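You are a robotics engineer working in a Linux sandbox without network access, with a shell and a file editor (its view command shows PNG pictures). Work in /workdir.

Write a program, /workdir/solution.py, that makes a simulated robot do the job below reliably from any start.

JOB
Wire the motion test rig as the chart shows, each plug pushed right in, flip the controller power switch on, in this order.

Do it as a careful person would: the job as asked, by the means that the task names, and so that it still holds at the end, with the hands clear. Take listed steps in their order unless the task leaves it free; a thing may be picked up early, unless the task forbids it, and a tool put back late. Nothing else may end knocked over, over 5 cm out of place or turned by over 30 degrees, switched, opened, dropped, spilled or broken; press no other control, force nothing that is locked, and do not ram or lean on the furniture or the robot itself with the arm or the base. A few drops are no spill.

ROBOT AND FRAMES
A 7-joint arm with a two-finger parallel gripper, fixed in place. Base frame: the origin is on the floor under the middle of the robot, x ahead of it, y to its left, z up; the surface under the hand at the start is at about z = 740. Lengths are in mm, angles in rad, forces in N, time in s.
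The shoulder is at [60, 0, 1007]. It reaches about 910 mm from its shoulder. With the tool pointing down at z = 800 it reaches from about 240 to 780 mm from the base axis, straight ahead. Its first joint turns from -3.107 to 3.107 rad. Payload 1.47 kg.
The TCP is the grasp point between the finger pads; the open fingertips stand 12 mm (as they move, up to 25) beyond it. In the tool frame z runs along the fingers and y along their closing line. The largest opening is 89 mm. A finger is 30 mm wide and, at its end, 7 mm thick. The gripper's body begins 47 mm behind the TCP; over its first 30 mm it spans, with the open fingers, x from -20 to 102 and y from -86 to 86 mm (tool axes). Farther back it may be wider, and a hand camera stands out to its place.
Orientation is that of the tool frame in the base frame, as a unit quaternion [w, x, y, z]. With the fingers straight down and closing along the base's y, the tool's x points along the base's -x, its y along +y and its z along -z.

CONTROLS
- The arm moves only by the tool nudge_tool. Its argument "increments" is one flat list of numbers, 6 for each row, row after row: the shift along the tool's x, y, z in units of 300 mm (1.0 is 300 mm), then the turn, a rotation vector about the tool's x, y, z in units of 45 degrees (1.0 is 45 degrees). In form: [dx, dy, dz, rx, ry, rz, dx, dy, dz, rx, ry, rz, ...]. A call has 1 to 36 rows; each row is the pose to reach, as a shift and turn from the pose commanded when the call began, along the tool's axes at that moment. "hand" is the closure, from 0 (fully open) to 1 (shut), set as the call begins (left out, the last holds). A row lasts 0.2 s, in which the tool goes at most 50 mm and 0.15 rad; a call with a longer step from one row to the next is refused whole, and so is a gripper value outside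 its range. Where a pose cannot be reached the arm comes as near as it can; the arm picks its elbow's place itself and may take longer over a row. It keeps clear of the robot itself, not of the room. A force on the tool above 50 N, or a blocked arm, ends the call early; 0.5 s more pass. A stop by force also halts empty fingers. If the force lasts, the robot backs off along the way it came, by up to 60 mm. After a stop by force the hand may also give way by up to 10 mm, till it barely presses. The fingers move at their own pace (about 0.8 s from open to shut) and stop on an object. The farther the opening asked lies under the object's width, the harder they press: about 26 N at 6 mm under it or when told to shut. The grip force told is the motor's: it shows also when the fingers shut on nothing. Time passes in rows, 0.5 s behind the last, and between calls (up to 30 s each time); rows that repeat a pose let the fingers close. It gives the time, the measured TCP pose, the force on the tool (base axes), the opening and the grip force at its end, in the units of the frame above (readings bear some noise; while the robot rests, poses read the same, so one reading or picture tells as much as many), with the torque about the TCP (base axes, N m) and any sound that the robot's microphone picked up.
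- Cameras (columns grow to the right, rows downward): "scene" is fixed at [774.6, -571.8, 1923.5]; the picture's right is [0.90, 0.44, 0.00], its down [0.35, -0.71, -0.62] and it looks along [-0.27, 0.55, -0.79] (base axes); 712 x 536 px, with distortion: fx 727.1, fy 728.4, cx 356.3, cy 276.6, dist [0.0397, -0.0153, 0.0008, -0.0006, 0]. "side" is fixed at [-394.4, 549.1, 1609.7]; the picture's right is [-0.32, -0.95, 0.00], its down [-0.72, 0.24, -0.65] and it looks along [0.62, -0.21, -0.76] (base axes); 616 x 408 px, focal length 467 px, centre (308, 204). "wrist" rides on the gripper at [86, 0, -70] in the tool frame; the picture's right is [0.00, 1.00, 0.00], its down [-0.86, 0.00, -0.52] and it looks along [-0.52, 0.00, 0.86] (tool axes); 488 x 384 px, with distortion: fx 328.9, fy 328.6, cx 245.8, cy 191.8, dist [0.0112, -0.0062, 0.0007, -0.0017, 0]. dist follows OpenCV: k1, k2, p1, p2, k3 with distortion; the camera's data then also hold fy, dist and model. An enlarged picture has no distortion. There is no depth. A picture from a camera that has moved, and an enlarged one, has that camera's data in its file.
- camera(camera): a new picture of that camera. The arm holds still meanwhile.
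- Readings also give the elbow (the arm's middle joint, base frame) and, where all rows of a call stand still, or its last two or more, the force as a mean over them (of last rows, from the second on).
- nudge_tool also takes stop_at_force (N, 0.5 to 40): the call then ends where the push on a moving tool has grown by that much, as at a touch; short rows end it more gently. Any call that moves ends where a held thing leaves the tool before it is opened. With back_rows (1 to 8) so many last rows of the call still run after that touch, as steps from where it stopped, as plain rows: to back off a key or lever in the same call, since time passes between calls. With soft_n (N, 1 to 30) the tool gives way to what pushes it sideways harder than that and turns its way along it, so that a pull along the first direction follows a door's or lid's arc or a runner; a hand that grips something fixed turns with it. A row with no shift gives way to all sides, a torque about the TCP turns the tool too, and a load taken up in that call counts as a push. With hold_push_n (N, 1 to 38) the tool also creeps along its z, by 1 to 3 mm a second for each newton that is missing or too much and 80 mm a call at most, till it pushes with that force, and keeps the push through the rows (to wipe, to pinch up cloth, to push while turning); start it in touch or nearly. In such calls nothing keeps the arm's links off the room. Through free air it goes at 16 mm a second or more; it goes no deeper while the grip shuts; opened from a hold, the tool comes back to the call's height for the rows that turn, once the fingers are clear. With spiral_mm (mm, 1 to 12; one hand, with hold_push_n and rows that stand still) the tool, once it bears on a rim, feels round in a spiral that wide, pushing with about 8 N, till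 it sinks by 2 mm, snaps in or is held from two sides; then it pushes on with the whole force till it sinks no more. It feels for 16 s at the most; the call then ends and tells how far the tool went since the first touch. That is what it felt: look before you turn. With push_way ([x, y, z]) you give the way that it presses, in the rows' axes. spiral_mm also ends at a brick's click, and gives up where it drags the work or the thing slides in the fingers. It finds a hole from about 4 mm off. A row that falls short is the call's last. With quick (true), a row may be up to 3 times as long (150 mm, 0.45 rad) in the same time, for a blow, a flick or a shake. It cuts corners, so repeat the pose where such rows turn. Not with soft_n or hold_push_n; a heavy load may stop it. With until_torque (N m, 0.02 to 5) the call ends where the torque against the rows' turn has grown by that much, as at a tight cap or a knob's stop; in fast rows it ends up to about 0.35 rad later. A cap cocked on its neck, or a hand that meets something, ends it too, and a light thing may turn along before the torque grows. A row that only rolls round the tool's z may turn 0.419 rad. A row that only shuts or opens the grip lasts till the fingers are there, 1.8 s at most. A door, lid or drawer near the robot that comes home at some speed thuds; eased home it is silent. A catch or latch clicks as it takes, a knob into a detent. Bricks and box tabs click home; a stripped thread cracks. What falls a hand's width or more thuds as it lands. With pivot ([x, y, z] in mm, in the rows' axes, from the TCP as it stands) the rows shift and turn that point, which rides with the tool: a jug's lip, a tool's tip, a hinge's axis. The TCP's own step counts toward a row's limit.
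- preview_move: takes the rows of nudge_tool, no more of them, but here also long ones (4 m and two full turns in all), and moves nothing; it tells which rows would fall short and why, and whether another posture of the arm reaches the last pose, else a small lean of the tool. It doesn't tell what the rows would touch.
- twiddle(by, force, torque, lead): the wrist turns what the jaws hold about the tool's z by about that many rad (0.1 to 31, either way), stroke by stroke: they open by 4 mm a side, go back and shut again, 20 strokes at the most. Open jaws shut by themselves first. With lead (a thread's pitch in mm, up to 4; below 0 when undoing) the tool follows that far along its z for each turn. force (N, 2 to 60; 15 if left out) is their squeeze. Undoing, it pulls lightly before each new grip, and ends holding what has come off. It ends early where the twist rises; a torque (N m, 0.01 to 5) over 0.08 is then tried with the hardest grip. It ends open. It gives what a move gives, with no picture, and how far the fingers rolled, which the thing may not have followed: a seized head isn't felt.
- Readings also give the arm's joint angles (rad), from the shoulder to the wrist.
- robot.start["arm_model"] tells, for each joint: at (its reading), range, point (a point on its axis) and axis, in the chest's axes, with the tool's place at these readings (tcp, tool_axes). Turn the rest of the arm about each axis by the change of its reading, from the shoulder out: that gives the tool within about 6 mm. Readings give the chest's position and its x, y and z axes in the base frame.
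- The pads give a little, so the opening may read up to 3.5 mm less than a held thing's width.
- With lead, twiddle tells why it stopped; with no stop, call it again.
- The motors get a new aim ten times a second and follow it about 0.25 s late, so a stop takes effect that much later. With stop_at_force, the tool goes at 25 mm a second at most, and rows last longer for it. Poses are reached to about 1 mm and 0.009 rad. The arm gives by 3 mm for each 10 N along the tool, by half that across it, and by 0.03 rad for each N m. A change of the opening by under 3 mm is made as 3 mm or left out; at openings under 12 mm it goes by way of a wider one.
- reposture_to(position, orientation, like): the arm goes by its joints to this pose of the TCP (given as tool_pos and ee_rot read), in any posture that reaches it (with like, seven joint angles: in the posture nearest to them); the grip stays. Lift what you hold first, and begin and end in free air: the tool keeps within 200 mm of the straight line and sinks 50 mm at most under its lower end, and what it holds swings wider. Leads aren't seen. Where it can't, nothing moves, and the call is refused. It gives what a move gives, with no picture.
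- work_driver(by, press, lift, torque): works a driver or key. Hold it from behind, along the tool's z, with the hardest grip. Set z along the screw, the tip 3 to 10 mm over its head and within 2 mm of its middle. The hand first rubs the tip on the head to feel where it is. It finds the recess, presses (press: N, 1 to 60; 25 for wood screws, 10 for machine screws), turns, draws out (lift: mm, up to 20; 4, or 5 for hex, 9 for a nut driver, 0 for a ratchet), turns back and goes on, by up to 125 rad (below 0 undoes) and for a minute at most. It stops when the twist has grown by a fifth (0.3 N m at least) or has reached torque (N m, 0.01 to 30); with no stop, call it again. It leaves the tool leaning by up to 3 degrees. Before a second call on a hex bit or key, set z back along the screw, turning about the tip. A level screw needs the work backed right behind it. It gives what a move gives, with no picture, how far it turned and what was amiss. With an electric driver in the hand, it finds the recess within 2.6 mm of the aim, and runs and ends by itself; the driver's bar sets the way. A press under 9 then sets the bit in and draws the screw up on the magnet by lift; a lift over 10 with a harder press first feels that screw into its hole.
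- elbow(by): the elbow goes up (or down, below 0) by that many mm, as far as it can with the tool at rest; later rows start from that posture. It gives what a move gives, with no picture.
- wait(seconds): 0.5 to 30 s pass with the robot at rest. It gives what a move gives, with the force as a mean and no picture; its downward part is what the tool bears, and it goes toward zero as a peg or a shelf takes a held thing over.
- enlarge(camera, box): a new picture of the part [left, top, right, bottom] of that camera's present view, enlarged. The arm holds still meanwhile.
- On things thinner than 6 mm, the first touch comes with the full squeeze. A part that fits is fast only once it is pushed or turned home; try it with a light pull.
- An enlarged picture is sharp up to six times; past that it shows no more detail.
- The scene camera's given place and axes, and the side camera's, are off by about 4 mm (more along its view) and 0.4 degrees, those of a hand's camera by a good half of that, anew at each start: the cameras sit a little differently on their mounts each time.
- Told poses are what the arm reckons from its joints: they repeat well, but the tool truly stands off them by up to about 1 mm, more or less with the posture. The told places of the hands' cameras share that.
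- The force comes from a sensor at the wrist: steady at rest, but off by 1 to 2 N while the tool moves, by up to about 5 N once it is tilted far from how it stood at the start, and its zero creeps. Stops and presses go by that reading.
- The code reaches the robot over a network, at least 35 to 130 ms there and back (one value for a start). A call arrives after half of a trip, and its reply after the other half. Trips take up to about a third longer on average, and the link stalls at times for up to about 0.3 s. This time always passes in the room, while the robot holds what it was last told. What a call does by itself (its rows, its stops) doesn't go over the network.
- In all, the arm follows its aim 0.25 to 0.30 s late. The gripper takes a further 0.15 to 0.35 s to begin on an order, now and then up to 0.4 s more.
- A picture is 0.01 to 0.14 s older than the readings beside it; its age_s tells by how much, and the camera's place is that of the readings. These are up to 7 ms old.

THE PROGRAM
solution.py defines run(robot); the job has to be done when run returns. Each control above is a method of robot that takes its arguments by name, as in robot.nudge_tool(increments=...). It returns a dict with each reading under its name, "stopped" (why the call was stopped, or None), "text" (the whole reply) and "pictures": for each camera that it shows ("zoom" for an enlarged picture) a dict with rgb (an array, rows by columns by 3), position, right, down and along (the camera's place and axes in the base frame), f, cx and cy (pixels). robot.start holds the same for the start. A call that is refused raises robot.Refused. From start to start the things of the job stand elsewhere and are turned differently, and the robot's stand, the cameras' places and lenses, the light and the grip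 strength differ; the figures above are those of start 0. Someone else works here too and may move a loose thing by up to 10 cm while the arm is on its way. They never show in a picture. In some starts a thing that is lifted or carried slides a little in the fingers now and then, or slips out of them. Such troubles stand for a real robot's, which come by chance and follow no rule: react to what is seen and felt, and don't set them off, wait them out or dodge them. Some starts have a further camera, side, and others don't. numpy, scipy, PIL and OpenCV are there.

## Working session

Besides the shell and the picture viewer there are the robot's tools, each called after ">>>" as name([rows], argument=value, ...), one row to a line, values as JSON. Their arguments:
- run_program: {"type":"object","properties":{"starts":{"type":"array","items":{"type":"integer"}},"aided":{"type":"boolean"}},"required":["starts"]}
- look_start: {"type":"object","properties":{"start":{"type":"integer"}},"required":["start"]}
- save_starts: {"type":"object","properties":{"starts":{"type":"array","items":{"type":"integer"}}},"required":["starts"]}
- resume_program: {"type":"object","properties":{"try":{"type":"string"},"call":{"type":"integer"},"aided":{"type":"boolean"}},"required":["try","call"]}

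Start 0 reads:
time: 0.0
tool_pos: [376.0, 379.0, 1107.7]
ee_rot: [0.0, 0.0, 1.0, 0.0]
ft_force: [0.0, 0.0, 0.0]
moment: [0.0, 0.0, 0.0]
gripper_width: 88.8
finger_force: 0.0
joint angles: [0.848, 0.065, 0.028, 1.56, -0.002, 1.517, -2.264]
elbow: [106.0, 54.0, 1295.8]
chest position: [-0.1, 0.1, 1006.9]
chest axes: [[1.0, 0.0, 0.0], [0.0, 1.0, 0.0], [0.0, 0.0, 1.0]]
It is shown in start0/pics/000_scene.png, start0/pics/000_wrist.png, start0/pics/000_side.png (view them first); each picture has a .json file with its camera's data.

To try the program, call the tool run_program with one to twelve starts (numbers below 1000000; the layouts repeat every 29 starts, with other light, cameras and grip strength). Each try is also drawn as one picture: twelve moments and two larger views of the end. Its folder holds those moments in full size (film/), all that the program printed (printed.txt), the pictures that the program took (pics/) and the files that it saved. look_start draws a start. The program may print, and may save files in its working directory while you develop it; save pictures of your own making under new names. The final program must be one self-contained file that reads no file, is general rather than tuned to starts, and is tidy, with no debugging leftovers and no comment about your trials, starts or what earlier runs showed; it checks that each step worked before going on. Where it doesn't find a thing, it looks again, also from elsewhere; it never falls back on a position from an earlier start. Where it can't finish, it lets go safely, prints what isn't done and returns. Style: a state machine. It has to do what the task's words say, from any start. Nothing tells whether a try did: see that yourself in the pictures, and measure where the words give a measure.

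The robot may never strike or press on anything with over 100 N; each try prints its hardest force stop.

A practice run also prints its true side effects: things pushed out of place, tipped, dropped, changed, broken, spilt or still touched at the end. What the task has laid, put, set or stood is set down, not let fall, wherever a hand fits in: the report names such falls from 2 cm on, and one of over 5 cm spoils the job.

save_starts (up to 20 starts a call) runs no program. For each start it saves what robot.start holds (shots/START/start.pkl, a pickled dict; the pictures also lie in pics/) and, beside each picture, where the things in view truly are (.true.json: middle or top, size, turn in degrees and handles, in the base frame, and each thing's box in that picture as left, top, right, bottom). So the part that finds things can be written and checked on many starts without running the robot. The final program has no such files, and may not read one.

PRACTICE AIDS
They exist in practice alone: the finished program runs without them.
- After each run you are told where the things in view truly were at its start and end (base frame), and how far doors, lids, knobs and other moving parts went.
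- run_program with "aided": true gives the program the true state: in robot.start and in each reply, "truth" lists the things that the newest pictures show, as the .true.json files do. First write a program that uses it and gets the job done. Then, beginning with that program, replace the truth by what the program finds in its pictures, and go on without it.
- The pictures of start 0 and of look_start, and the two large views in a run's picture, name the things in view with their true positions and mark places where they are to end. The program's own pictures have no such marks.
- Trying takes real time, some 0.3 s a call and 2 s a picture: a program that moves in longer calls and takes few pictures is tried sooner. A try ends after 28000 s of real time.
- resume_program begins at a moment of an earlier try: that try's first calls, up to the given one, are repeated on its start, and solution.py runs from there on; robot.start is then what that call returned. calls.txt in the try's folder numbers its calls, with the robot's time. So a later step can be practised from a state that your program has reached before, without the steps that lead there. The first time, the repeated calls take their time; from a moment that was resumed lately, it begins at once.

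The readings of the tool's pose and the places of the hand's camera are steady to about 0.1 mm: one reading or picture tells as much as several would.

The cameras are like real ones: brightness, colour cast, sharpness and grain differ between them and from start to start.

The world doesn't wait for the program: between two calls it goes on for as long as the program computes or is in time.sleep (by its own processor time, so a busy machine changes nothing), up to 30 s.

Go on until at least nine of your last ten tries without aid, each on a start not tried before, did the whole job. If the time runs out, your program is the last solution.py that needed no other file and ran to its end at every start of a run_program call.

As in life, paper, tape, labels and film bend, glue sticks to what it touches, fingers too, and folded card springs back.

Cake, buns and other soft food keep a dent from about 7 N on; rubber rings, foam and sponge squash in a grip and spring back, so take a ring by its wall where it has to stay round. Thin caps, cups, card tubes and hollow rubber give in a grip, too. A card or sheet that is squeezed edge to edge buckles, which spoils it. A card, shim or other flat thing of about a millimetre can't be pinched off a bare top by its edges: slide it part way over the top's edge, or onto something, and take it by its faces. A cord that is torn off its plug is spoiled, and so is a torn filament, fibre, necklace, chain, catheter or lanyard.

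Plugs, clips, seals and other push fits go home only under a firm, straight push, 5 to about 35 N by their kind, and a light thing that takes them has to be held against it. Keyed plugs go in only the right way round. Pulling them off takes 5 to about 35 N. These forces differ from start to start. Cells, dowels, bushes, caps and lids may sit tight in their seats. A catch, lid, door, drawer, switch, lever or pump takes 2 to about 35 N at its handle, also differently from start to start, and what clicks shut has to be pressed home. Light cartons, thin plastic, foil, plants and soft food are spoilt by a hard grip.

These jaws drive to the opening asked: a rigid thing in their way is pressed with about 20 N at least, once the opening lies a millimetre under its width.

```bash
cd /workdir; ls -laR . | head -50; cat start0/pics/*.json; nproc; free -g; python3 -c "import numpy, scipy, cv2, PIL; print(numpy.__version__, scipy.__version__, cv2.__version__, PIL.__version__)"; python3 --version
```

```text
.:
total 16
drwxr-xr-x  4 agent agent 4096 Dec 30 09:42 .
drwxr-xr-x 22 root  root  4096 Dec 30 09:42 ..
drwxr-xr-x  2 agent agent 4096 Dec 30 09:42 pics
drwxr-xr-x  3 agent agent 4096 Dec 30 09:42 start0

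./pics:
total 8
drwxr-xr-x 2 agent agent 4096 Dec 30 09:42 .
drwxr-xr-x 4 agent agent 4096 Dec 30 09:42 ..

./start0:
total 12
drwxr-xr-x 3 agent agent 4096 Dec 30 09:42 .
drwxr-xr-x 4 agent agent 4096 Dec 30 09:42 ..
drwxr-xr-x 2 agent agent 4096 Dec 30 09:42 pics

./start0/pics:
total 1188
drwxr-xr-x 2 agent agent   4096 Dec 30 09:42 .
drwxr-xr-x 3 agent agent   4096 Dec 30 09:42 ..
-rw-r--r-- 1 agent agent    275 Jan  1  1970 000_scene.json
-rw-r--r-- 1 agent agent 527398 Jan  1  1970 000_scene.png
-rw-r--r-- 1 agent agent    197 Jan  1  1970 000_side.json
-rw-r--r-- 1 agent agent 380004 Jan  1  1970 000_side.png
-rw-r--r-- 1 agent agent    271 Jan  1  1970 000_wrist.json
-rw-r--r-- 1 agent agent 283703 Jan  1  1970 000_wrist.png
{"position": [774.6, -571.8, 1923.5], "right": [0.8978, 0.4403, 0.0], "down": [0.3463, -0.7062, -0.6175], "along": [-0.2719, 0.5545, -0.7865], "f": 727.1, "cx": 356.3, "cy": 276.6, "fy": 728.4, "dist": [0.0397, -0.0153, 0.0008, -0.0006, 0], "model": "radial", "age_s": 0.024}{"position": [-394.4, 549.1, 1609.7], "right": [-0.3168, -0.9485, 0.0], "down": [-0.722, 0.2412, -0.6485], "along": [0.6151, -0.2055, -0.7612], "f": 466.9, "cx": 308.0, "cy": 204.0, "age_s": 0.035}{"position": [291.1, 379.6, 1177.8], "right": [-0.0001, 1.0, 0.0004], "down": [0.8566, -0.0001, 0.516], "along": [0.516, 0.0003, -0.8566], "f": 328.9, "cx": 245.8, "cy": 191.8, "fy": 328.6, "dist": [0.0112, -0.0062, 0.0007, -0.0017, 0], "model": "radial", "age_s": 0.039}2
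               total        used        free      shared  buff/cache   available
Mem:               3           0           3           0           0           3
Swap:              0           0           0
2.3.5 1.16.1 4.12.0 12.3.0
Python 3.13.15
```

View /workdir/start0/pics/000_scene.png

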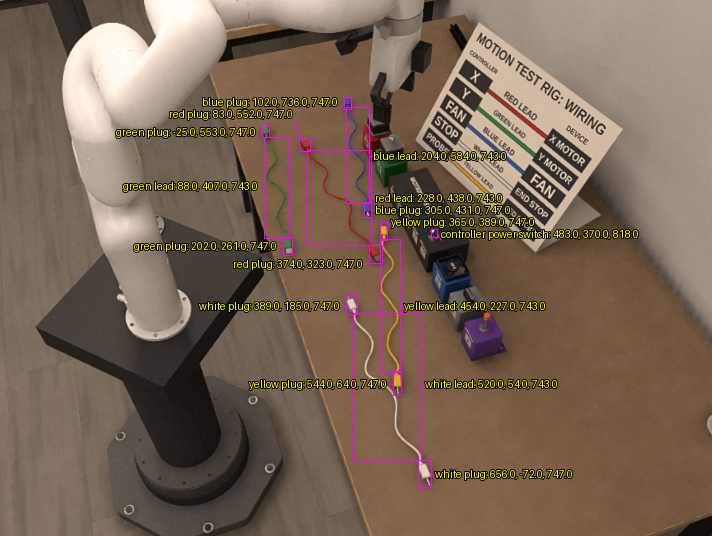

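View /workdir/start0/pics/000_wrist.png

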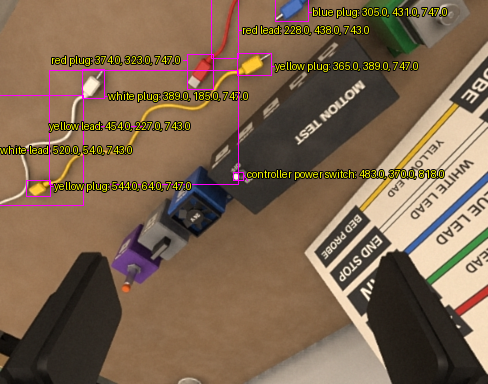

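View /workdir/start0/pics/000_side.png

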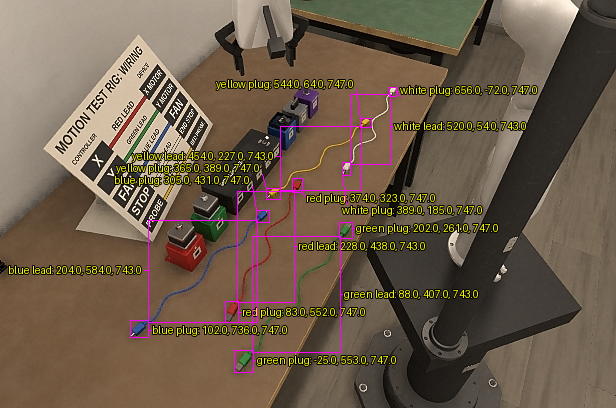

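>>> save_starts(starts=[0,1,2,3,4,5,6,7,8,9,10,11,12,13,14])

```text
shots/0: start.pkl, pics/000_scene.true.json, pics/000_wrist.true.json, pics/000_side.true.json
shots/1: start.pkl, pics/000_scene.true.json, pics/000_wrist.true.json, pics/000_side.true.json
shots/2: start.pkl, pics/000_scene.true.json, pics/000_wrist.true.json, pics/000_side.true.json
shots/3: start.pkl, pics/000_scene.true.json, pics/000_wrist.true.json, pics/000_side.true.json
shots/4: start.pkl, pics/000_scene.true.json, pics/000_wrist.true.json, pics/000_side.true.json
shots/5: start.pkl, pics/000_scene.true.json, pics/000_wrist.true.json, pics/000_side.true.json
shots/6: start.pkl, pics/000_scene.true.json, pics/000_wrist.true.json, pics/000_side.true.json
shots/7: start.pkl, pics/000_scene.true.json, pics/000_wrist.true.json, pics/000_side.true.json
shots/8: start.pkl, pics/000_scene.true.json, pics/000_wrist.true.json, pics/000_side.true.json
shots/9: start.pkl, pics/000_scene.true.json, pics/000_wrist.true.json, pics/000_side.true.json
shots/10: start.pkl, pics/000_scene.true.json, pics/000_wrist.true.json, pics/000_side.true.json
shots/11: start.pkl, pics/000_scene.true.json, pics/000_wrist.true.json, pics/000_side.true.json
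shots/12: start.pkl, pics/000_scene.true.json, pics/000_wrist.true.json, pics/000_side.true.json
shots/13: start.pkl, pics/000_scene.true.json, pics/000_wrist.true.json, pics/000_side.true.json
shots/14: start.pkl, pics/000_scene.true.json, pics/000_wrist.true.json, pics/000_side.true.json
```

```bash
cd /workdir; ls -R . | head -60
```

```text
.:
pics
shots
start0

./pics:

./shots:
0
1
10
11
12
13
14
2
3
4
5
6
7
8
9

./shots/0:
pics
start.pkl

./shots/0/pics:
000_scene.json
000_scene.png
000_scene.true.json
000_side.json
000_side.png
000_side.true.json
000_wrist.json
000_wrist.png
000_wrist.true.json

./shots/1:
pics
start.pkl

./shots/1/pics:
000_scene.json
000_scene.png
000_scene.true.json
000_side.json
000_side.png
000_side.true.json
000_wrist.json
000_wrist.png
000_wrist.true.json

./shots/10:
pics
start.pkl

./shots/10/pics:
000_scene.json
```

```bash
cd /workdir; cat shots/0/pics/000_scene.true.json; echo; python3 -c "
import pickle
d=pickle.load(open('shots/0/start.pkl','rb'))
for k,v in d.items():
    if k=='pictures':
        for c,p in v.items(): print(c,{a:(b if a!='rgb' else b.shape) for a,b in p.items()})
    else: print(k,v)
"
```

```text
{"time_s": 0.0, "things": [{"name": "red lead", "centre": [228.0, 438.0, 743.0], "corners": [[357.0, 336.0, 747.0], [357.0, 336.0, 747.0], [100.0, 539.0, 747.0], [100.0, 539.0, 747.0]], "top_z": 747.0, "box": [307, 150, 371, 245]}, {"name": "red plug", "centre": [83.0, 552.0, 747.0], "size": [15.0, 14.0, 46.0], "yaw": 52.0, "tilt": 90, "foot_top_z": [740.0, 754.0], "box": [299, 138, 310, 151]}, {"name": "red plug", "centre": [374.0, 323.0, 747.0], "size": [15.0, 14.0, 46.0], "yaw": -128.0, "tilt": 90, "foot_top_z": [740.0, 754.0], "box": [369, 245, 382, 263]}, {"name": "green lead", "centre": [88.0, 407.0, 743.0], "corners":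 [[189.0, 278.0, 747.0], [-13.0, 536.0, 747.0], [-13.0, 536.0, 747.0], [189.0, 278.0, 747.0]], "top_z": 747.0, "box": [264, 137, 289, 238]}, {"name": "green plug", "centre": [-25.0, 553.0, 747.0], "size": [15.0, 14.0, 46.0], "yaw": 38.0, "tilt": 90, "foot_top_z": [740.0, 754.0], "box": [262, 124, 269, 137]}, {"name": "green plug", "centre": [202.0, 261.0, 747.0], "size": [15.0, 14.0, 46.0], "yaw": -142.0, "tilt": 90, "foot_top_z": [740.0, 754.0], "box": [283, 237, 292, 255]}, {"name": "blue lead", "centre": [204.0, 584.0, 743.0], "corners": [[295.0, 447.0, 747.0], [113.0, 720.0, 747.0], [113.0, 720.0, 747.0], [295.0, 447.0, 747.0]], "top_z": 747.0, "box": [346, 107, 369, 203]}, {"name": "blue plug", "centre": [102.0, 736.0, 747.0], "size": [14.0, 14.0, 42.0], "yaw": 34.0, "tilt": 90, "foot_top_z": [740.0, 754.0], "box": [344, 97, 351, 109]}, {"name": "blue plug", "centre": [305.0, 431.0, 747.0], "size": [14.0, 14.0, 42.0], "yaw": -146.0, "tilt": 90, "foot_top_z": [740.0, 754.0], "box": [364, 202, 371, 217]}, {"name": "white lead", "centre": [520.0, 54.0, 743.0], "corners": [[641.0, -57.0, 747.0], [641.0, -57.0, 747.0], [405.0, 170.0, 747.0], [405.0, 170.0, 747.0]], "top_z": 747.0, "box": [353, 313, 421, 460]}, {"name": "white plug", "centre": [389.0, 185.0, 747.0], "size": [14.0, 14.0, 47.0], "yaw": 46.0, "tilt": 90, "foot_top_z": [740.0, 754.0], "box": [346, 295, 357, 314]}, {"name": "white plug", "centre": [656.0, -72.0, 747.0], "size": [14.0, 14.0, 47.0], "yaw": -134.0, "tilt": 90, "foot_top_z": [740.0, 754.0], "box": [418, 460, 431, 487]}, {"name": "yellow lead", "centre": [454.0, 227.0, 743.0], "corners": [[533.0, 83.0, 747.0], [375.0, 370.0, 747.0], [375.0, 370.0, 747.0], [533.0, 83.0, 747.0]], "top_z": 747.0, "box": [380, 239, 400, 372]}, {"name": "yellow plug", "centre":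 [365.0, 389.0, 747.0], "size": [14.0, 14.0, 47.0], "yaw": 29.0, "tilt": 90, "foot_top_z": [740.0, 754.0], "box": [380, 222, 387, 240]}, {"name": "yellow plug", "centre": [544.0, 64.0, 747.0], "size": [14.0, 14.0, 47.0], "yaw": -151.0, "tilt": 90, "foot_top_z": [740.0, 754.0], "box": [393, 371, 401, 395]}, {"name": "controller power switch", "centre": [483.0, 370.0, 818.0], "handles": [[481.0, 368.0, 824.0]], "moves": "turns", "axis": [-0.71, 0.71, 0.0], "pivot": [487.0, 374.0, 806.0], "now": -0.0, "shut_open": [0.0, 50.0], "box": [431, 229, 437, 237]}]}
stopped None
text time: 0.0
tool_pos: [376.0, 379.0, 1107.7]
ee_rot: [0.0, 0.0, 1.0, 0.0]
ft_force: [0.0, 0.0, 0.0]
moment: [0.0, 0.0, 0.0]
gripper_width: 88.8
finger_force: 0.0
joint angles: [0.848, 0.065, 0.028, 1.56, -0.002, 1.517, -2.264]
elbow: [106.0, 54.0, 1295.8]
chest position: [-0.1, 0.1, 1006.9]
chest axes: [[1.0, 0.0, 0.0], [0.0, 1.0, 0.0], [0.0, 0.0, 1.0]]
time 0.0
tool_pos [376.0, 379.0, 1107.7]
ee_rot [0.0, 0.0, 1.0, 0.0]
ft_force [0.0, 0.0, 0.0]
moment [0.0, 0.0, 0.0]
gripper_width 88.8
finger_force 0.0
joint angles [0.848, 0.065, 0.028, 1.56, -0.002, 1.517, -2.264]
elbow [106.0, 54.0, 1295.8]
chest position [-0.1, 0.1, 1006.9]
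chest axes [[1.0, 0.0, 0.0], [0.0, 1.0, 0.0], [0.0, 0.0, 1.0]]
scene {'position': array([ 774.6, -571.8, 1923.5]), 'right': array([0.8978, 0.4403, 0.    ]), 'down': array([ 0.3463, -0.7062, -0.6175]), 'along': array([-0.2719,  0.5545, -0.7865]), 'f': 727.1, 'cx': 356.3, 'cy': 276.6, 'fy': 728.4, 'dist': array([ 0.0397, -0.0153,  0.0008, -0.0006,  0.    ]), 'model': 'radial', 'age_s': 0.024, 'rgb': (536, 712, 3)}
wrist {'position': array([ 291.1,  379.6, 1177.8]), 'right': array([-1.e-04,  1.e+00,  4.e-04]), 'down': array([ 8.566e-01, -1.000e-04,  5.160e-01]), 'along': array([ 5.160e-01,  3.000e-04, -8.566e-01]), 'f': 328.9, 'cx': 245.8, 'cy': 191.8, 'fy': 328.6, 'dist': array([ 0.0112, -0.0062,  0.0007, -0.0017,  0.    ]), 'model': 'radial', 'age_s': 0.039, 'rgb': (384, 488, 3)}
side {'position': array([-394.4,  549.1, 1609.7]), 'right': array([-0.3168, -0.9485,  0.    ]), 'down': array([-0.722 ,  0.2412, -0.6485]), 'along': array([ 0.6151, -0.2055, -0.7612]), 'f': 466.9, 'cx': 308.0, 'cy': 204.0, 'age_s': 0.035, 'rgb': (408, 616, 3)}
arm_model {'at': [0.84893, 0.06458, 0.02845, 1.56102, -0.00192, 1.51617, -2.26404], 'range': [[-3.05433, 3.05433], [-2.02458, 2.05949], [-3.05433, 3.05433], [-0.05236, 3.15905], [-3.05433, 3.05433], [-1.65806, 3.10669], [-3.05433, 3.05433]], 'point': [[60.0, 0.0, 0.0], [60.0, 0.0, 0.0], [72.5, 14.2, 292.4], [106.0, 54.5, 289.0], [327.4, 320.7, 347.6], [327.4, 320.7, 347.6], [376.0, 379.1, 250.6]], 'axis': [[0.0, 0.0, 1.0], [-0.7506, 0.6608, 0.0], [0.0427, 0.0485, 0.9979], [-0.769, 0.6393, 0.0018], [0.6382, 0.7679, -0.0548], [-0.769, 0.6392, 0.0], [-0.0001, -0.0001, -1.0]], 'slides': [False, False, False, False, False, False, False], 'tcp': [376.0, 379.1, 100.8], 'tool_axes': [[-1.0, 0.0002, 0.0001], [0.0002, 1.0, -0.0001], [-0.0001, -0.0001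, -1.0]]}
```

>>> save_starts(starts=[15,16,17,18,19,20,21,22,23,24,25,26,27,28])

```text
shots/15: start.pkl, pics/000_scene.true.json, pics/000_wrist.true.json, pics/000_side.true.json
shots/16: start.pkl, pics/000_scene.true.json, pics/000_wrist.true.json, pics/000_side.true.json
shots/17: start.pkl, pics/000_scene.true.json, pics/000_wrist.true.json, pics/000_side.true.json
shots/18: start.pkl, pics/000_scene.true.json, pics/000_wrist.true.json, pics/000_side.true.json
shots/19: start.pkl, pics/000_scene.true.json, pics/000_wrist.true.json, pics/000_side.true.json
shots/20: start.pkl, pics/000_scene.true.json, pics/000_wrist.true.json, pics/000_side.true.json
shots/21: start.pkl, pics/000_scene.true.json, pics/000_wrist.true.json, pics/000_side.true.json
shots/22: start.pkl, pics/000_scene.true.json, pics/000_wrist.true.json, pics/000_side.true.json
shots/23: start.pkl, pics/000_scene.true.json, pics/000_wrist.true.json, pics/000_side.true.json
shots/24: start.pkl, pics/000_scene.true.json, pics/000_wrist.true.json, pics/000_side.true.json
shots/25: start.pkl, pics/000_scene.true.json, pics/000_wrist.true.json, pics/000_side.true.json
shots/26: start.pkl, pics/000_scene.true.json, pics/000_wrist.true.json, pics/000_side.true.json
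shots/27: start.pkl, pics/000_scene.true.json, pics/000_wrist.true.json, pics/000_side.true.json
shots/28: start.pkl, pics/000_scene.true.json, pics/000_wrist.true.json, pics/000_side.true.json
```

```bash
cd /workdir; mkdir -p view; python3 -c "
import cv2,numpy as np
for g in range(3):
    ims=[cv2.imread(f'shots/{i}/pics/000_scene.png') for i in range(g*6,g*6+6)]
    ims=[cv2.resize(i,(712,536)) for i in ims]
    cv2.imwrite(f'view/sc{g}.png',np.vstack([np.hstack(ims[:3]),np.hstack(ims[3:])]))
import pickle,json
for i in range(29):
    d=pickle.load(open(f'shots/{i}/start.pkl','rb'))
    t=json.load(open(f'shots/{i}/pics/000_scene.true.json'))['things']
    sw=[x for x in t if 'switch' in x['name']]
    p=d['pictures']
    print(i,d['tool_pos'],d['ee_rot'],d['chest position'],list(p),p['scene']['position'],p['scene']['rgb'].shape,p['wrist']['rgb'].shape,round(p['wrist']['f']),sw and (sw[0]['pivot'],sw[0]['axis']),len(t))
"
```

```text
0 [376.0, 379.0, 1107.7] [0.0, 0.0, 1.0, 0.0] [-0.1, 0.1, 1006.9] ['scene', 'wrist', 'side'] [ 774.6 -571.8 1923.5] (536, 712, 3) (384, 488, 3) 329 ([487.0, 374.0, 806.0], [-0.71, 0.71, 0.0]) 16
1 [401.8, 229.7, 1086.9] [0.0, 0.0, 1.0, 0.0] [-0.0, 0.0, 1007.1] ['scene', 'wrist', 'side'] [-229.4  655.5 1705.3] (536, 712, 3) (384, 488, 3) 329 ([558.0, 374.0, 806.0], [-0.71, 0.71, 0.0]) 16
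2 [110.3, 446.4, 1111.8] [0.0, 0.0, 1.0, 0.0] [-0.0, 0.1, 1007.0] ['scene', 'wrist', 'side'] [ 488.6 -293.5 1667.5] (536, 712, 3) (384, 488, 3) 329 ([523.0, 409.0, 806.0], [-0.71, 0.71, 0.0]) 16
3 [262.8, 417.7, 1107.5] [0.0, 0.0, 1.0, 0.0] [0.0, 0.1, 1006.9] ['scene', 'wrist', 'side'] [ 387.3 -415.7 1756.7] (536, 712, 3) (384, 488, 3) 329 ([522.0, 339.0, 806.0], [-0.71, 0.71, 0.0]) 16
4 [270.7, 460.2, 1124.3] [0.0, 0.0, 1.0, 0.0] [-0.0, -0.0, 1007.1] ['scene', 'wrist', 'side'] [-675.2  610.5 1893.4] (536, 712, 3) (384, 488, 3) 329 ([452.0, 410.0, 806.0], [-0.71, 0.71, 0.0]) 16
5 [225.6, 405.1, 1084.5] [0.0, 0.0, 1.0, 0.0] [-0.0, -0.1, 1006.9] ['scene', 'wrist', 'side'] [-553.3  452.1 1489.3] (536, 712, 3) (384, 488, 3) 329 ([452.0, 480.0, 806.0], [-0.71, 0.71, 0.0]) 16
6 [468.2, 85.0, 1091.5] [0.0, 0.0, 1.0, 0.0] [-0.0, 0.1, 1007.0] ['scene', 'wrist', 'side'] [-368.3  369.8 1591.8] (536, 712, 3) (384, 488, 3) 329 ([522.0, 410.0, 806.0], [-0.71, 0.71, 0.0]) 16
7 [457.8, 56.7, 1129.1] [0.0, 0.0, 1.0, 0.0] [0.0, -0.1, 1007.2] ['scene', 'wrist', 'side'] [-156.7  444.9 1717.3] (536, 712, 3) (384, 488, 3) 329 ([593.0, 410.0, 806.0], [-0.71, 0.71, 0.0]) 16
8 [12.8, 500.0, 1100.3] [-0.001, 0.001, 1.0, 0.001] [0.0, -0.1, 1006.9] ['scene', 'wrist', 'side'] [ 437.4 -310.9 1696.2] (536, 712, 3) (384, 488, 3) 329 ([452.0, 410.0, 806.0], [-0.71, 0.71, 0.0]) 16
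9 [349.6, 208.0, 1127.8] [0.0, 0.001, 1.0, 0.0] [-0.0, -0.1, 1007.0] ['scene', 'wrist', 'side'] [ 438.4  943.7 1539. ] (536, 712, 3) (384, 488, 3) 329 ([609.0, 70.0, 806.0], [0.0, 1.0, 0.0]) 16
10 [263.6, 347.9, 1163.9] [0.0, 0.0, 1.0, 0.0] [-0.1, -0.1, 1007.0] ['scene', 'wrist', 'side'] [-313.5  359.8 1767.6] (536, 712, 3) (384, 488, 3) 329 ([416.0, 516.0, 806.0], [-0.71, 0.71, 0.0]) 16
11 [419.9, -89.9, 1072.9] [0.0, 0.0, 1.0, 0.0] [0.0, -0.1, 1006.9] ['scene', 'wrist', 'side'] [-263.9  736.  1099.5] (536, 712, 3) (384, 488, 3) 329 ([609.0, 70.0, 806.0], [0.0, 1.0, 0.0]) 16
12 [-12.3, 483.2, 1154.8] [0.0, -0.002, 1.0, 0.002] [0.2, -0.1, 1007.0] ['scene', 'wrist', 'side'] [ 523.8 -790.8 1689.4] (536, 712, 3) (384, 488, 3) 329 ([487.0, 374.0, 806.0], [-0.71, 0.71, 0.0]) 16
13 [164.1, 374.8, 1088.7] [0.0, 0.0, 1.0, 0.0] [0.2, -0.1, 1006.9] ['scene', 'wrist', 'side'] [ 580.  -528.5 1456.7] (536, 712, 3) (384, 488, 3) 329 ([558.0, 374.0, 806.0], [-0.71, 0.71, 0.0]) 16
14 [412.0, 147.4, 1130.1] [0.0, 0.0, 1.0, 0.0] [-0.0, -0.0, 1007.1] ['scene', 'wrist', 'side'] [-443.6  547.5 1519.3] (536, 712, 3) (384, 488, 3) 329 ([522.0, 480.0, 806.0], [-0.71, 0.71, 0.0]) 16
15 [243.5, 381.9, 1162.6] [0.0, 0.0, 1.0, 0.0] [-0.1, 0.1, 1007.0] ['scene', 'wrist', 'side'] [ 383.5 -652.8 1105.8] (536, 712, 3) (384, 488, 3) 329 ([452.0, 410.0, 806.0], [-0.71, 0.71, 0.0]) 16
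16 [84.8, 465.0, 1139.6] [0.0, 0.0, 1.0, 0.0] [-0.0, 0.0, 1007.1] ['scene', 'wrist', 'side'] [ 383.4 -416.1 1517. ] (536, 712, 3) (384, 488, 3) 329 ([487.0, 445.0, 806.0], [-0.71, 0.71, 0.0]) 16
17 [436.8, 279.7, 1114.8] [0.0, -0.001, 1.0, 0.0] [0.1, -0.0, 1007.0] ['scene', 'wrist', 'side'] [-281.9  683.  1694.2] (536, 712, 3) (384, 488, 3) 329 ([487.0, 445.0, 806.0], [-0.71, 0.71, 0.0]) 16
18 [64.7, 418.5, 1115.8] [-0.001, 0.001, 1.0, 0.0] [-0.1, -0.1, 1006.9] ['scene', 'wrist', 'side'] [-254.9  728.  1641.7] (536, 712, 3) (384, 488, 3) 329 ([558.0, 445.0, 806.0], [-0.71, 0.71, 0.0]) 16
19 [378.9, 132.6, 1078.2] [0.0, 0.0, 1.0, 0.0] [-0.1, -0.1, 1007.1] ['scene', 'wrist', 'side'] [-417.9  466.6 1578.9] (536, 712, 3) (384, 488, 3) 329 ([487.0, 374.0, 806.0], [-0.71, 0.71, 0.0]) 16
20 [472.2, 249.4, 1107.3] [0.0, 0.0, 1.0, 0.0] [0.1, 0.1, 1007.0] ['scene', 'wrist', 'side'] [-161.3  920.9 1567.1] (536, 712, 3) (384, 488, 3) 329 ([522.0, 480.0, 806.0], [-0.71, 0.71, 0.0]) 16
21 [368.2, 133.4, 1074.3] [0.0, 0.0, 1.0, 0.0] [-0.1, 0.0, 1006.9] ['scene', 'wrist', 'side'] [  60.4  785.8 1583.1] (536, 712, 3) (384, 488, 3) 329 ([609.0, 70.0, 806.0], [0.0, 1.0, 0.0]) 16
22 [388.0, 54.9, 1071.0] [0.0, 0.0, 1.0, 0.0] [0.1, 0.2, 1006.9] ['scene', 'wrist', 'side'] [-461.1  494.5 1514.7] (536, 712, 3) (384, 488, 3) 329 ([522.0, 410.0, 806.0], [-0.71, 0.71, 0.0]) 16
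23 [368.6, 103.7, 1084.7] [0.0, 0.0, 1.0, 0.0] [-0.1, -0.1, 1006.9] ['scene', 'wrist', 'side'] [-308.9  457.3 1585.3] (536, 712, 3) (384, 488, 3) 329 ([593.0, 410.0, 806.0], [-0.71, 0.71, 0.0]) 16
24 [386.3, 368.8, 1077.9] [0.0, 0.0, 1.0, 0.0] [0.0, 0.0, 1007.1] ['scene', 'wrist', 'side'] [ 432.1 -255.5 1729.8] (536, 712, 3) (384, 488, 3) 329 ([522.0, 410.0, 806.0], [-0.71, 0.71, 0.0]) 16
25 [333.7, 332.1, 1151.0] [0.0, 0.0, 1.0, 0.0] [-0.1, -0.1, 1007.1] ['scene', 'wrist', 'side'] [-466.1  704.1 1491.7] (536, 712, 3) (384, 488, 3) 329 ([416.0, 445.0, 806.0], [-0.71, 0.71, 0.0]) 16
26 [405.0, 133.0, 1135.8] [0.0, 0.0, 1.0, -0.001] [-0.1, -0.0, 1006.9] ['scene', 'wrist', 'side'] [-539.3  447.8 1538.5] (536, 712, 3) (384, 488, 3) 329 ([416.0, 445.0, 806.0], [-0.71, 0.71, 0.0]) 16
27 [-72.4, 441.8, 1163.5] [0.0, 0.0, 1.0, 0.0] [0.1, 0.2, 1006.9] ['scene', 'wrist', 'side'] [ 530.  -135.7 1726.1] (536, 712, 3) (384, 488, 3) 329 ([487.0, 516.0, 806.0], [-0.71, 0.71, 0.0]) 16
28 [69.8, 457.3, 1166.0] [0.0, 0.0, 1.0, 0.0] [-0.1, -0.1, 1006.7] ['scene', 'wrist', 'side'] [-479.1  249.9 1575.2] (536, 712, 3) (384, 488, 3) 329 ([416.0, 445.0, 806.0], [-0.71, 0.71, 0.0]) 16
```

View /workdir/view/sc0.png

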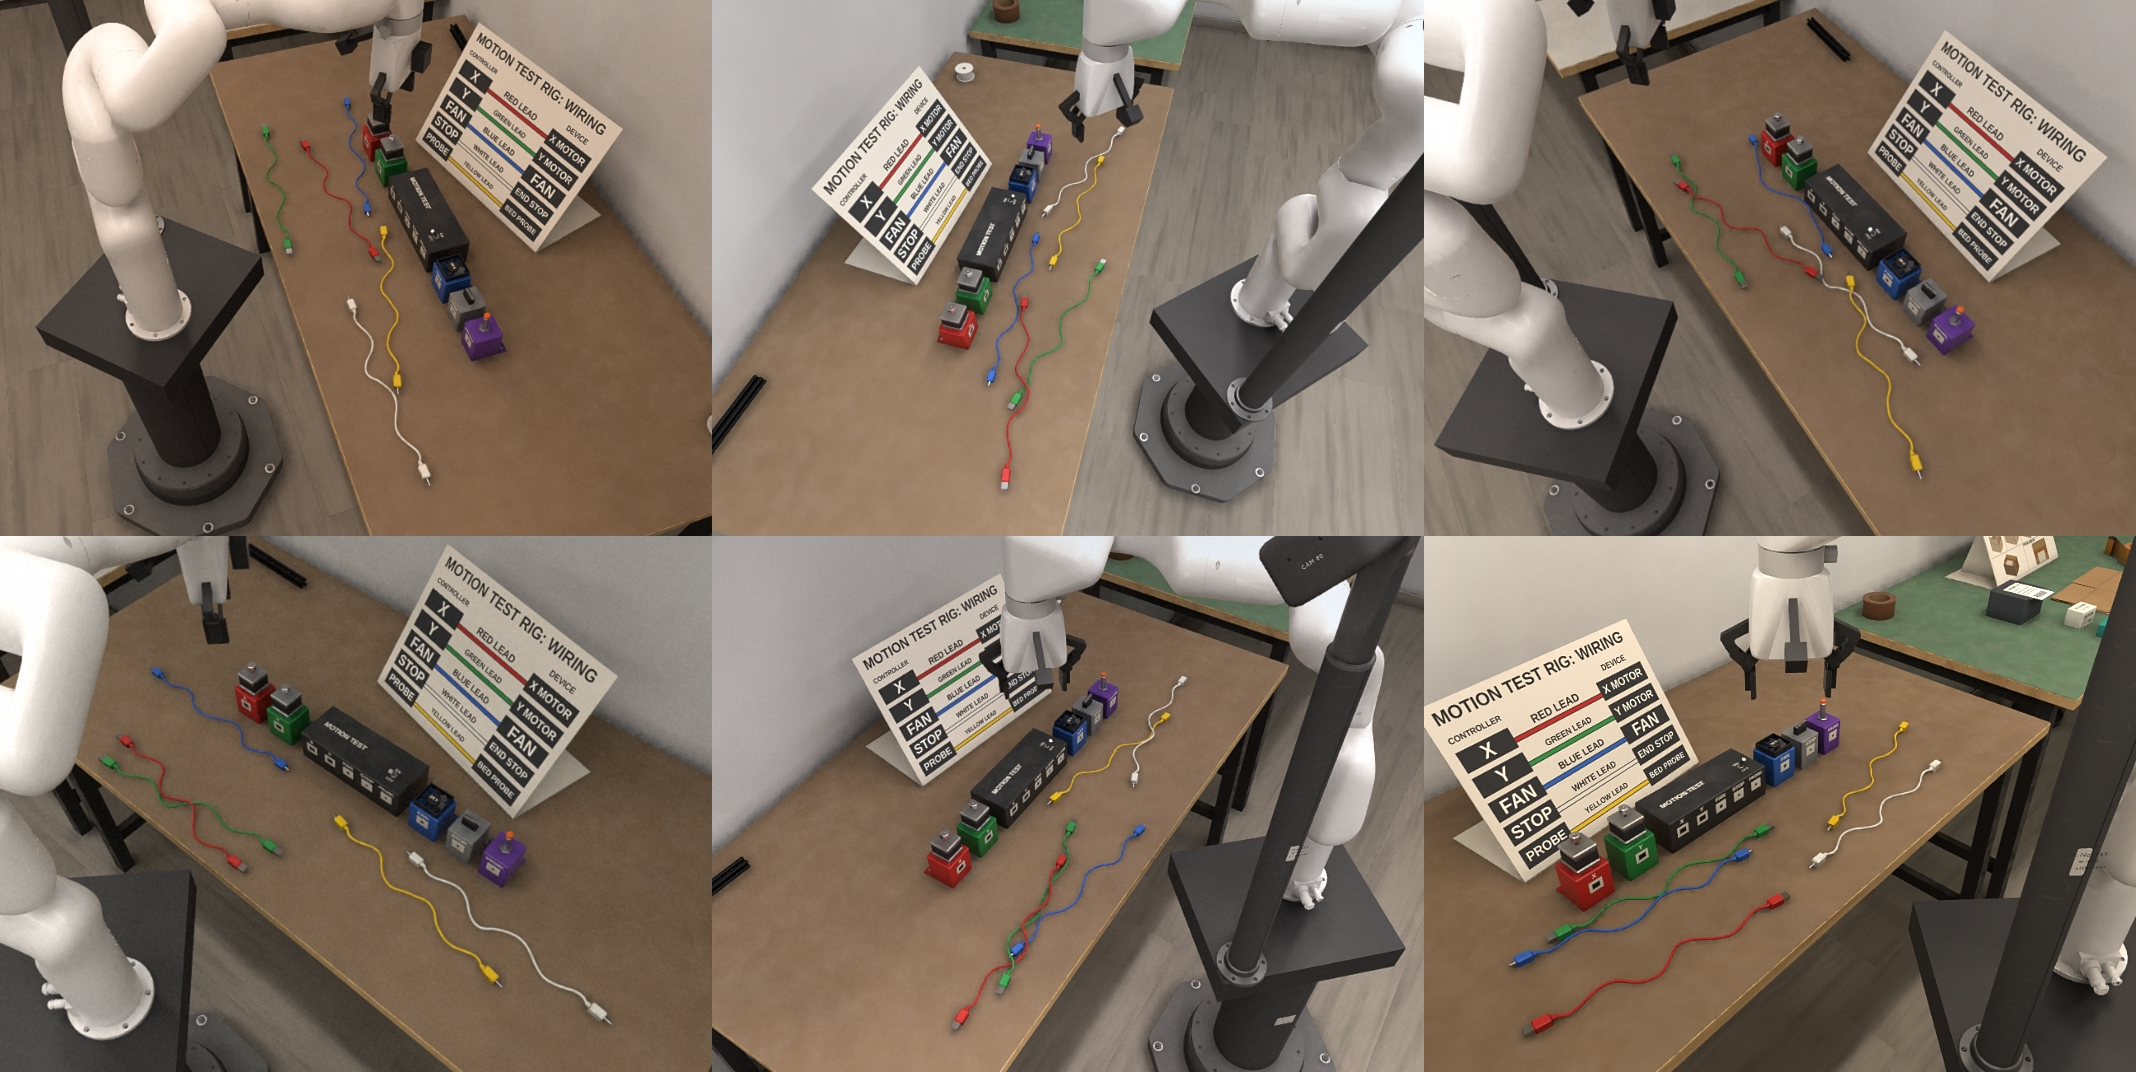

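```bash
cd /workdir; python3 -c "
import cv2,numpy as np
ids=list(range(6,29))
for g in range(2):
    s=ids[g*12:g*12+12]
    ims=[cv2.resize(cv2.imread(f'shots/{i}/pics/000_scene.png'),(500,376),interpolation=cv2.INTER_AREA) for i in s]
    for i,im in zip(s,ims): cv2.putText(im,str(i),(5,25),0,0.9,(0,255,255),2)
    while len(ims)<12: ims.append(ims[0]*0)
    cv2.imwrite(f'view/sd{g}.png',np.vstack([np.hstack(ims[k*4:k*4+4]) for k in range(3)]))
"
```

```text
(no output)
```

View /workdir/view/sd0.png

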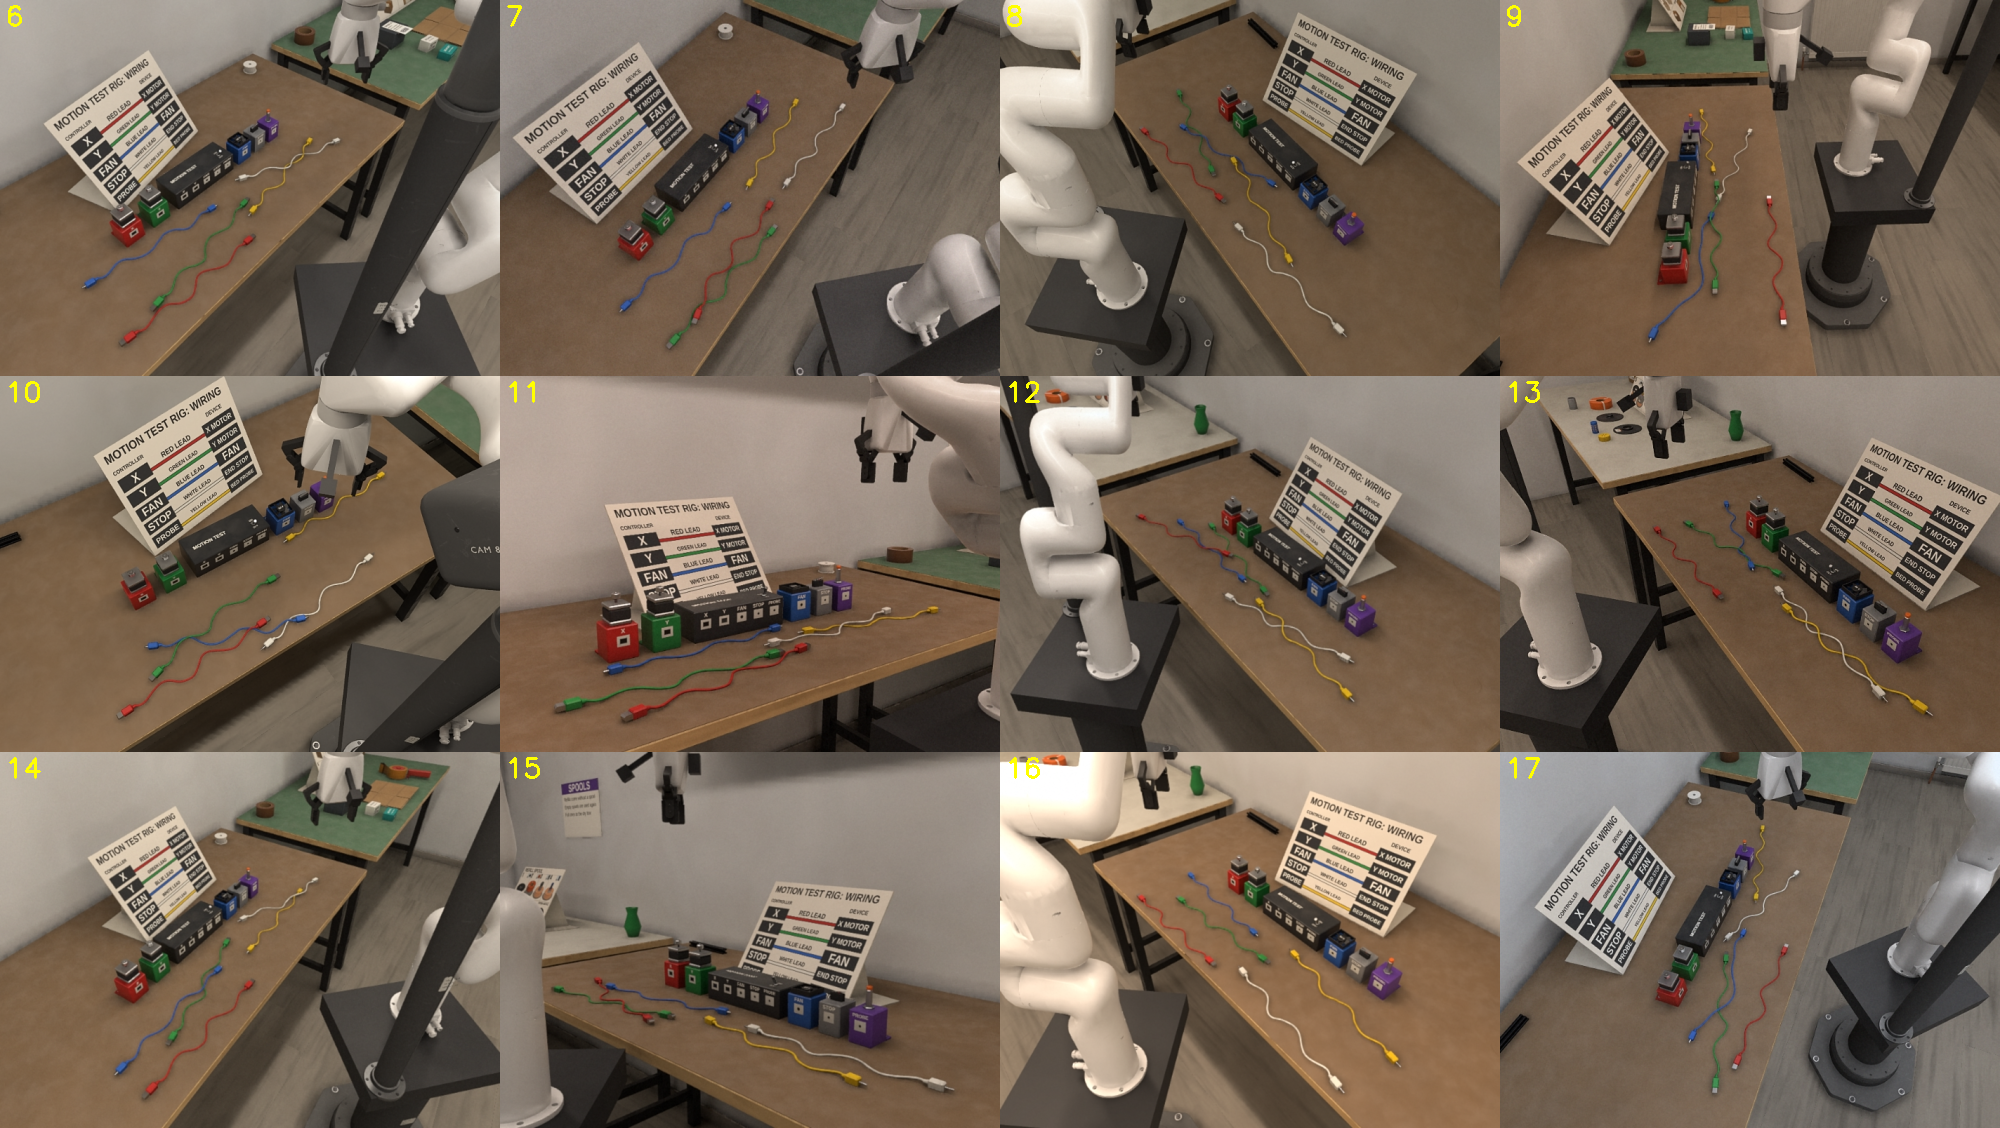

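View /workdir/view/sd1.png

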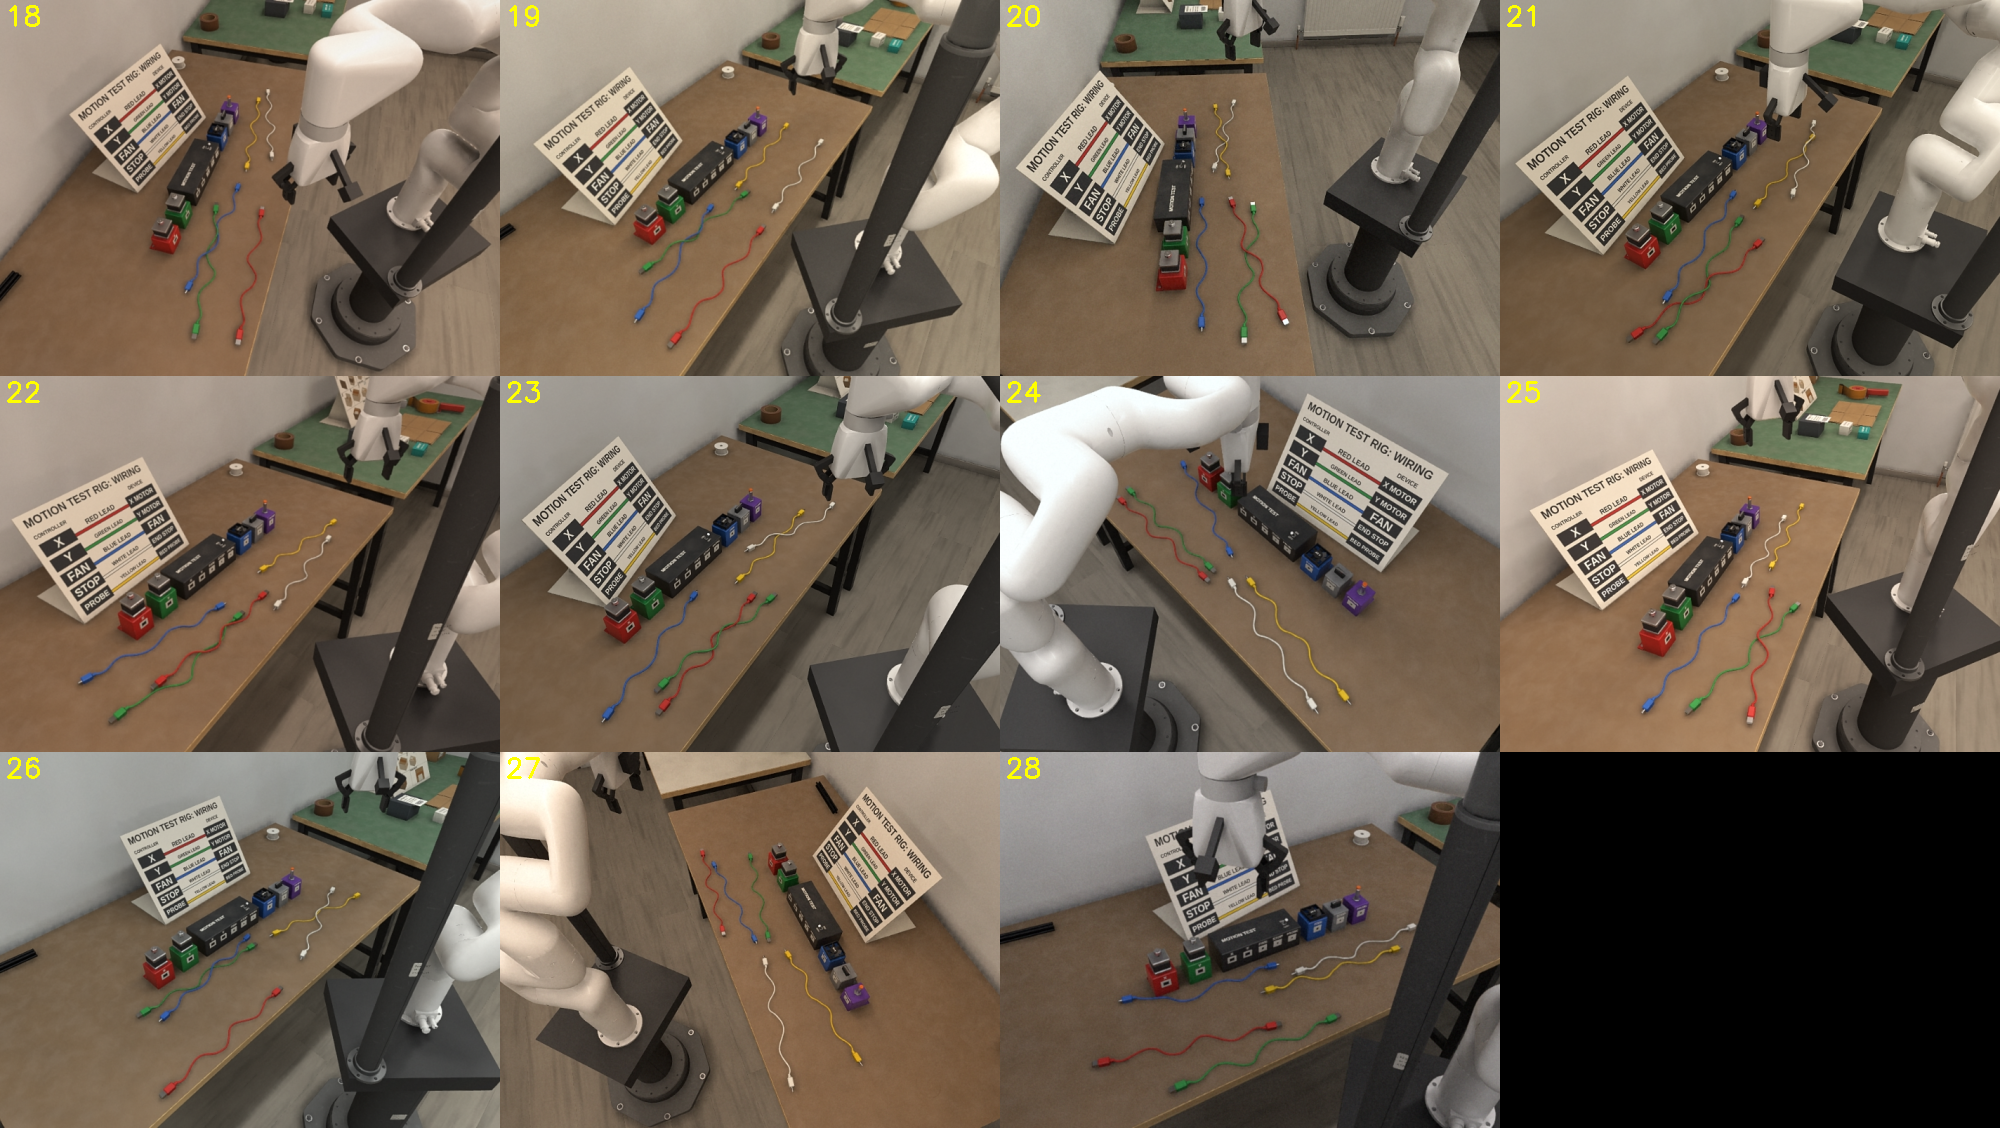

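```bash
cd /workdir; mkdir -p dev; cat > dev/base.py <<'EOF'
import numpy as np, cv2, pickle, time
from scipy.spatial.transform import Rotation as Rot

def unit(v):
    v=np.asarray(v,float); return v/np.linalg.norm(v)
def quat_R(q):
    return Rot.from_quat([q[1],q[2],q[3],q[0]]).as_matrix()
def toolR(fwd,tilt=0.0):
    """fingers down, -x along fwd; tilt>0 leans the fingertips forward"""
    f=unit([fwd[0],fwd[1],0]); z=np.array([0,0,-1.])
    x=-f; y=np.cross(z,x)
    z2=np.cos(tilt)*z+np.sin(tilt)*f
    return np.column_stack([np.cross(y,z2),y,z2])
class Arm:
    def __init__(s,robot):
        s.r=robot; s.last=robot.start
        s.p=np.array(robot.start['tool_pos'],float); s.R=quat_R(robot.start['ee_rot'])
        s.n=0
    def rows(s,poses):
        out=[]
        for p,R in poses:
            out+=list(s.R.T@(p-s.p)/300)+list(Rot.from_matrix(s.R.T@R).as_rotvec()/(np.pi/4))
        return [float(v) for v in out]
    def go(s,p,R=None,step=40,astep=0.13,hold=0,**kw):
        p=np.array(p,float); R=s.R if R is None else R
        while True:
            rv=Rot.from_matrix(s.R.T@R).as_rotvec()
            n=max(1,int(np.ceil(max(np.linalg.norm(p-s.p)/step,np.linalg.norm(rv)/astep))))
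            m=min(n,36-hold)
            poses=[(s.p+(p-s.p)*k/n,s.R@Rot.from_rotvec(rv*k/n).as_matrix()) for k in range(1,m+1)]
            poses+=[poses[-1]]*hold
            o=s.r.nudge_tool(increments=s.rows(poses),**kw); s.last=o
            if o['stopped']:
                s.p=np.array(o['tool_pos']); s.R=quat_R(o['ee_rot']); print('STOP',o['text']); return o
            s.p,s.R=poses[-1]
            if m==n: return o
    def save(s,o,name):
        pickle.dump(o,open(name+'.pkl','wb'))
EOF
cat > dev/ex1.py <<'EOF'
def run(robot):
    a=Arm(robot)
    T=robot.start['truth']
    sw=[t for t in T if 'switch' in t['name']][0]
    ax=unit(sw['axis']); fw=np.array([ax[1],-ax[0],0]); piv=np.array(sw['pivot']); piv[2]=0
    up=np.array([0,0,1.])
    R=toolR(fw)
    o=a.go(piv+ax*70-fw*170+up*1100,R); print(o['text'],list(o),list(o['pictures']))
    a.save(robot.camera(camera='wrist'),'hi')
    for k,u in enumerate([260,180,110,40,-70,-160]):
        o=a.go(piv+ax*u-fw*110+up*900,R)
        o=a.go(piv+ax*u-fw*110+up*800,toolR(fw,0.3)); print(o['text'])
        a.save(robot.camera(camera='wrist'),f'f{k}')
        a.save(robot.enlarge(camera='wrist',box=[124,70,368,262]),f'z{k}')
        o=a.go(piv+ax*u-fw*110+up*900,R)
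    a.go(piv-fw*30+up*900,R)
    a.save(robot.enlarge(camera='wrist',box=[124,70,368,262]),f'sw')
    for k,t in enumerate([t for t in T if 'plug' in t['name']]):
        c=np.array(t['centre'])
        a.go([a.p[0],a.p[1],900],R)
        a.go([c[0],c[1],900],R)
        a.go([c[0],c[1],810],R)
        o=robot.enlarge(camera='wrist',box=[184,70,308,170]); a.save(o,f'p{k}')
    print(o['text'],{k:v for k,v in o['pictures']['zoom'].items() if k!='rgb'},o['pictures']['zoom']['rgb'].shape)
EOF
cat dev/base.py dev/ex1.py > solution.py
```

```text
(no output)
```

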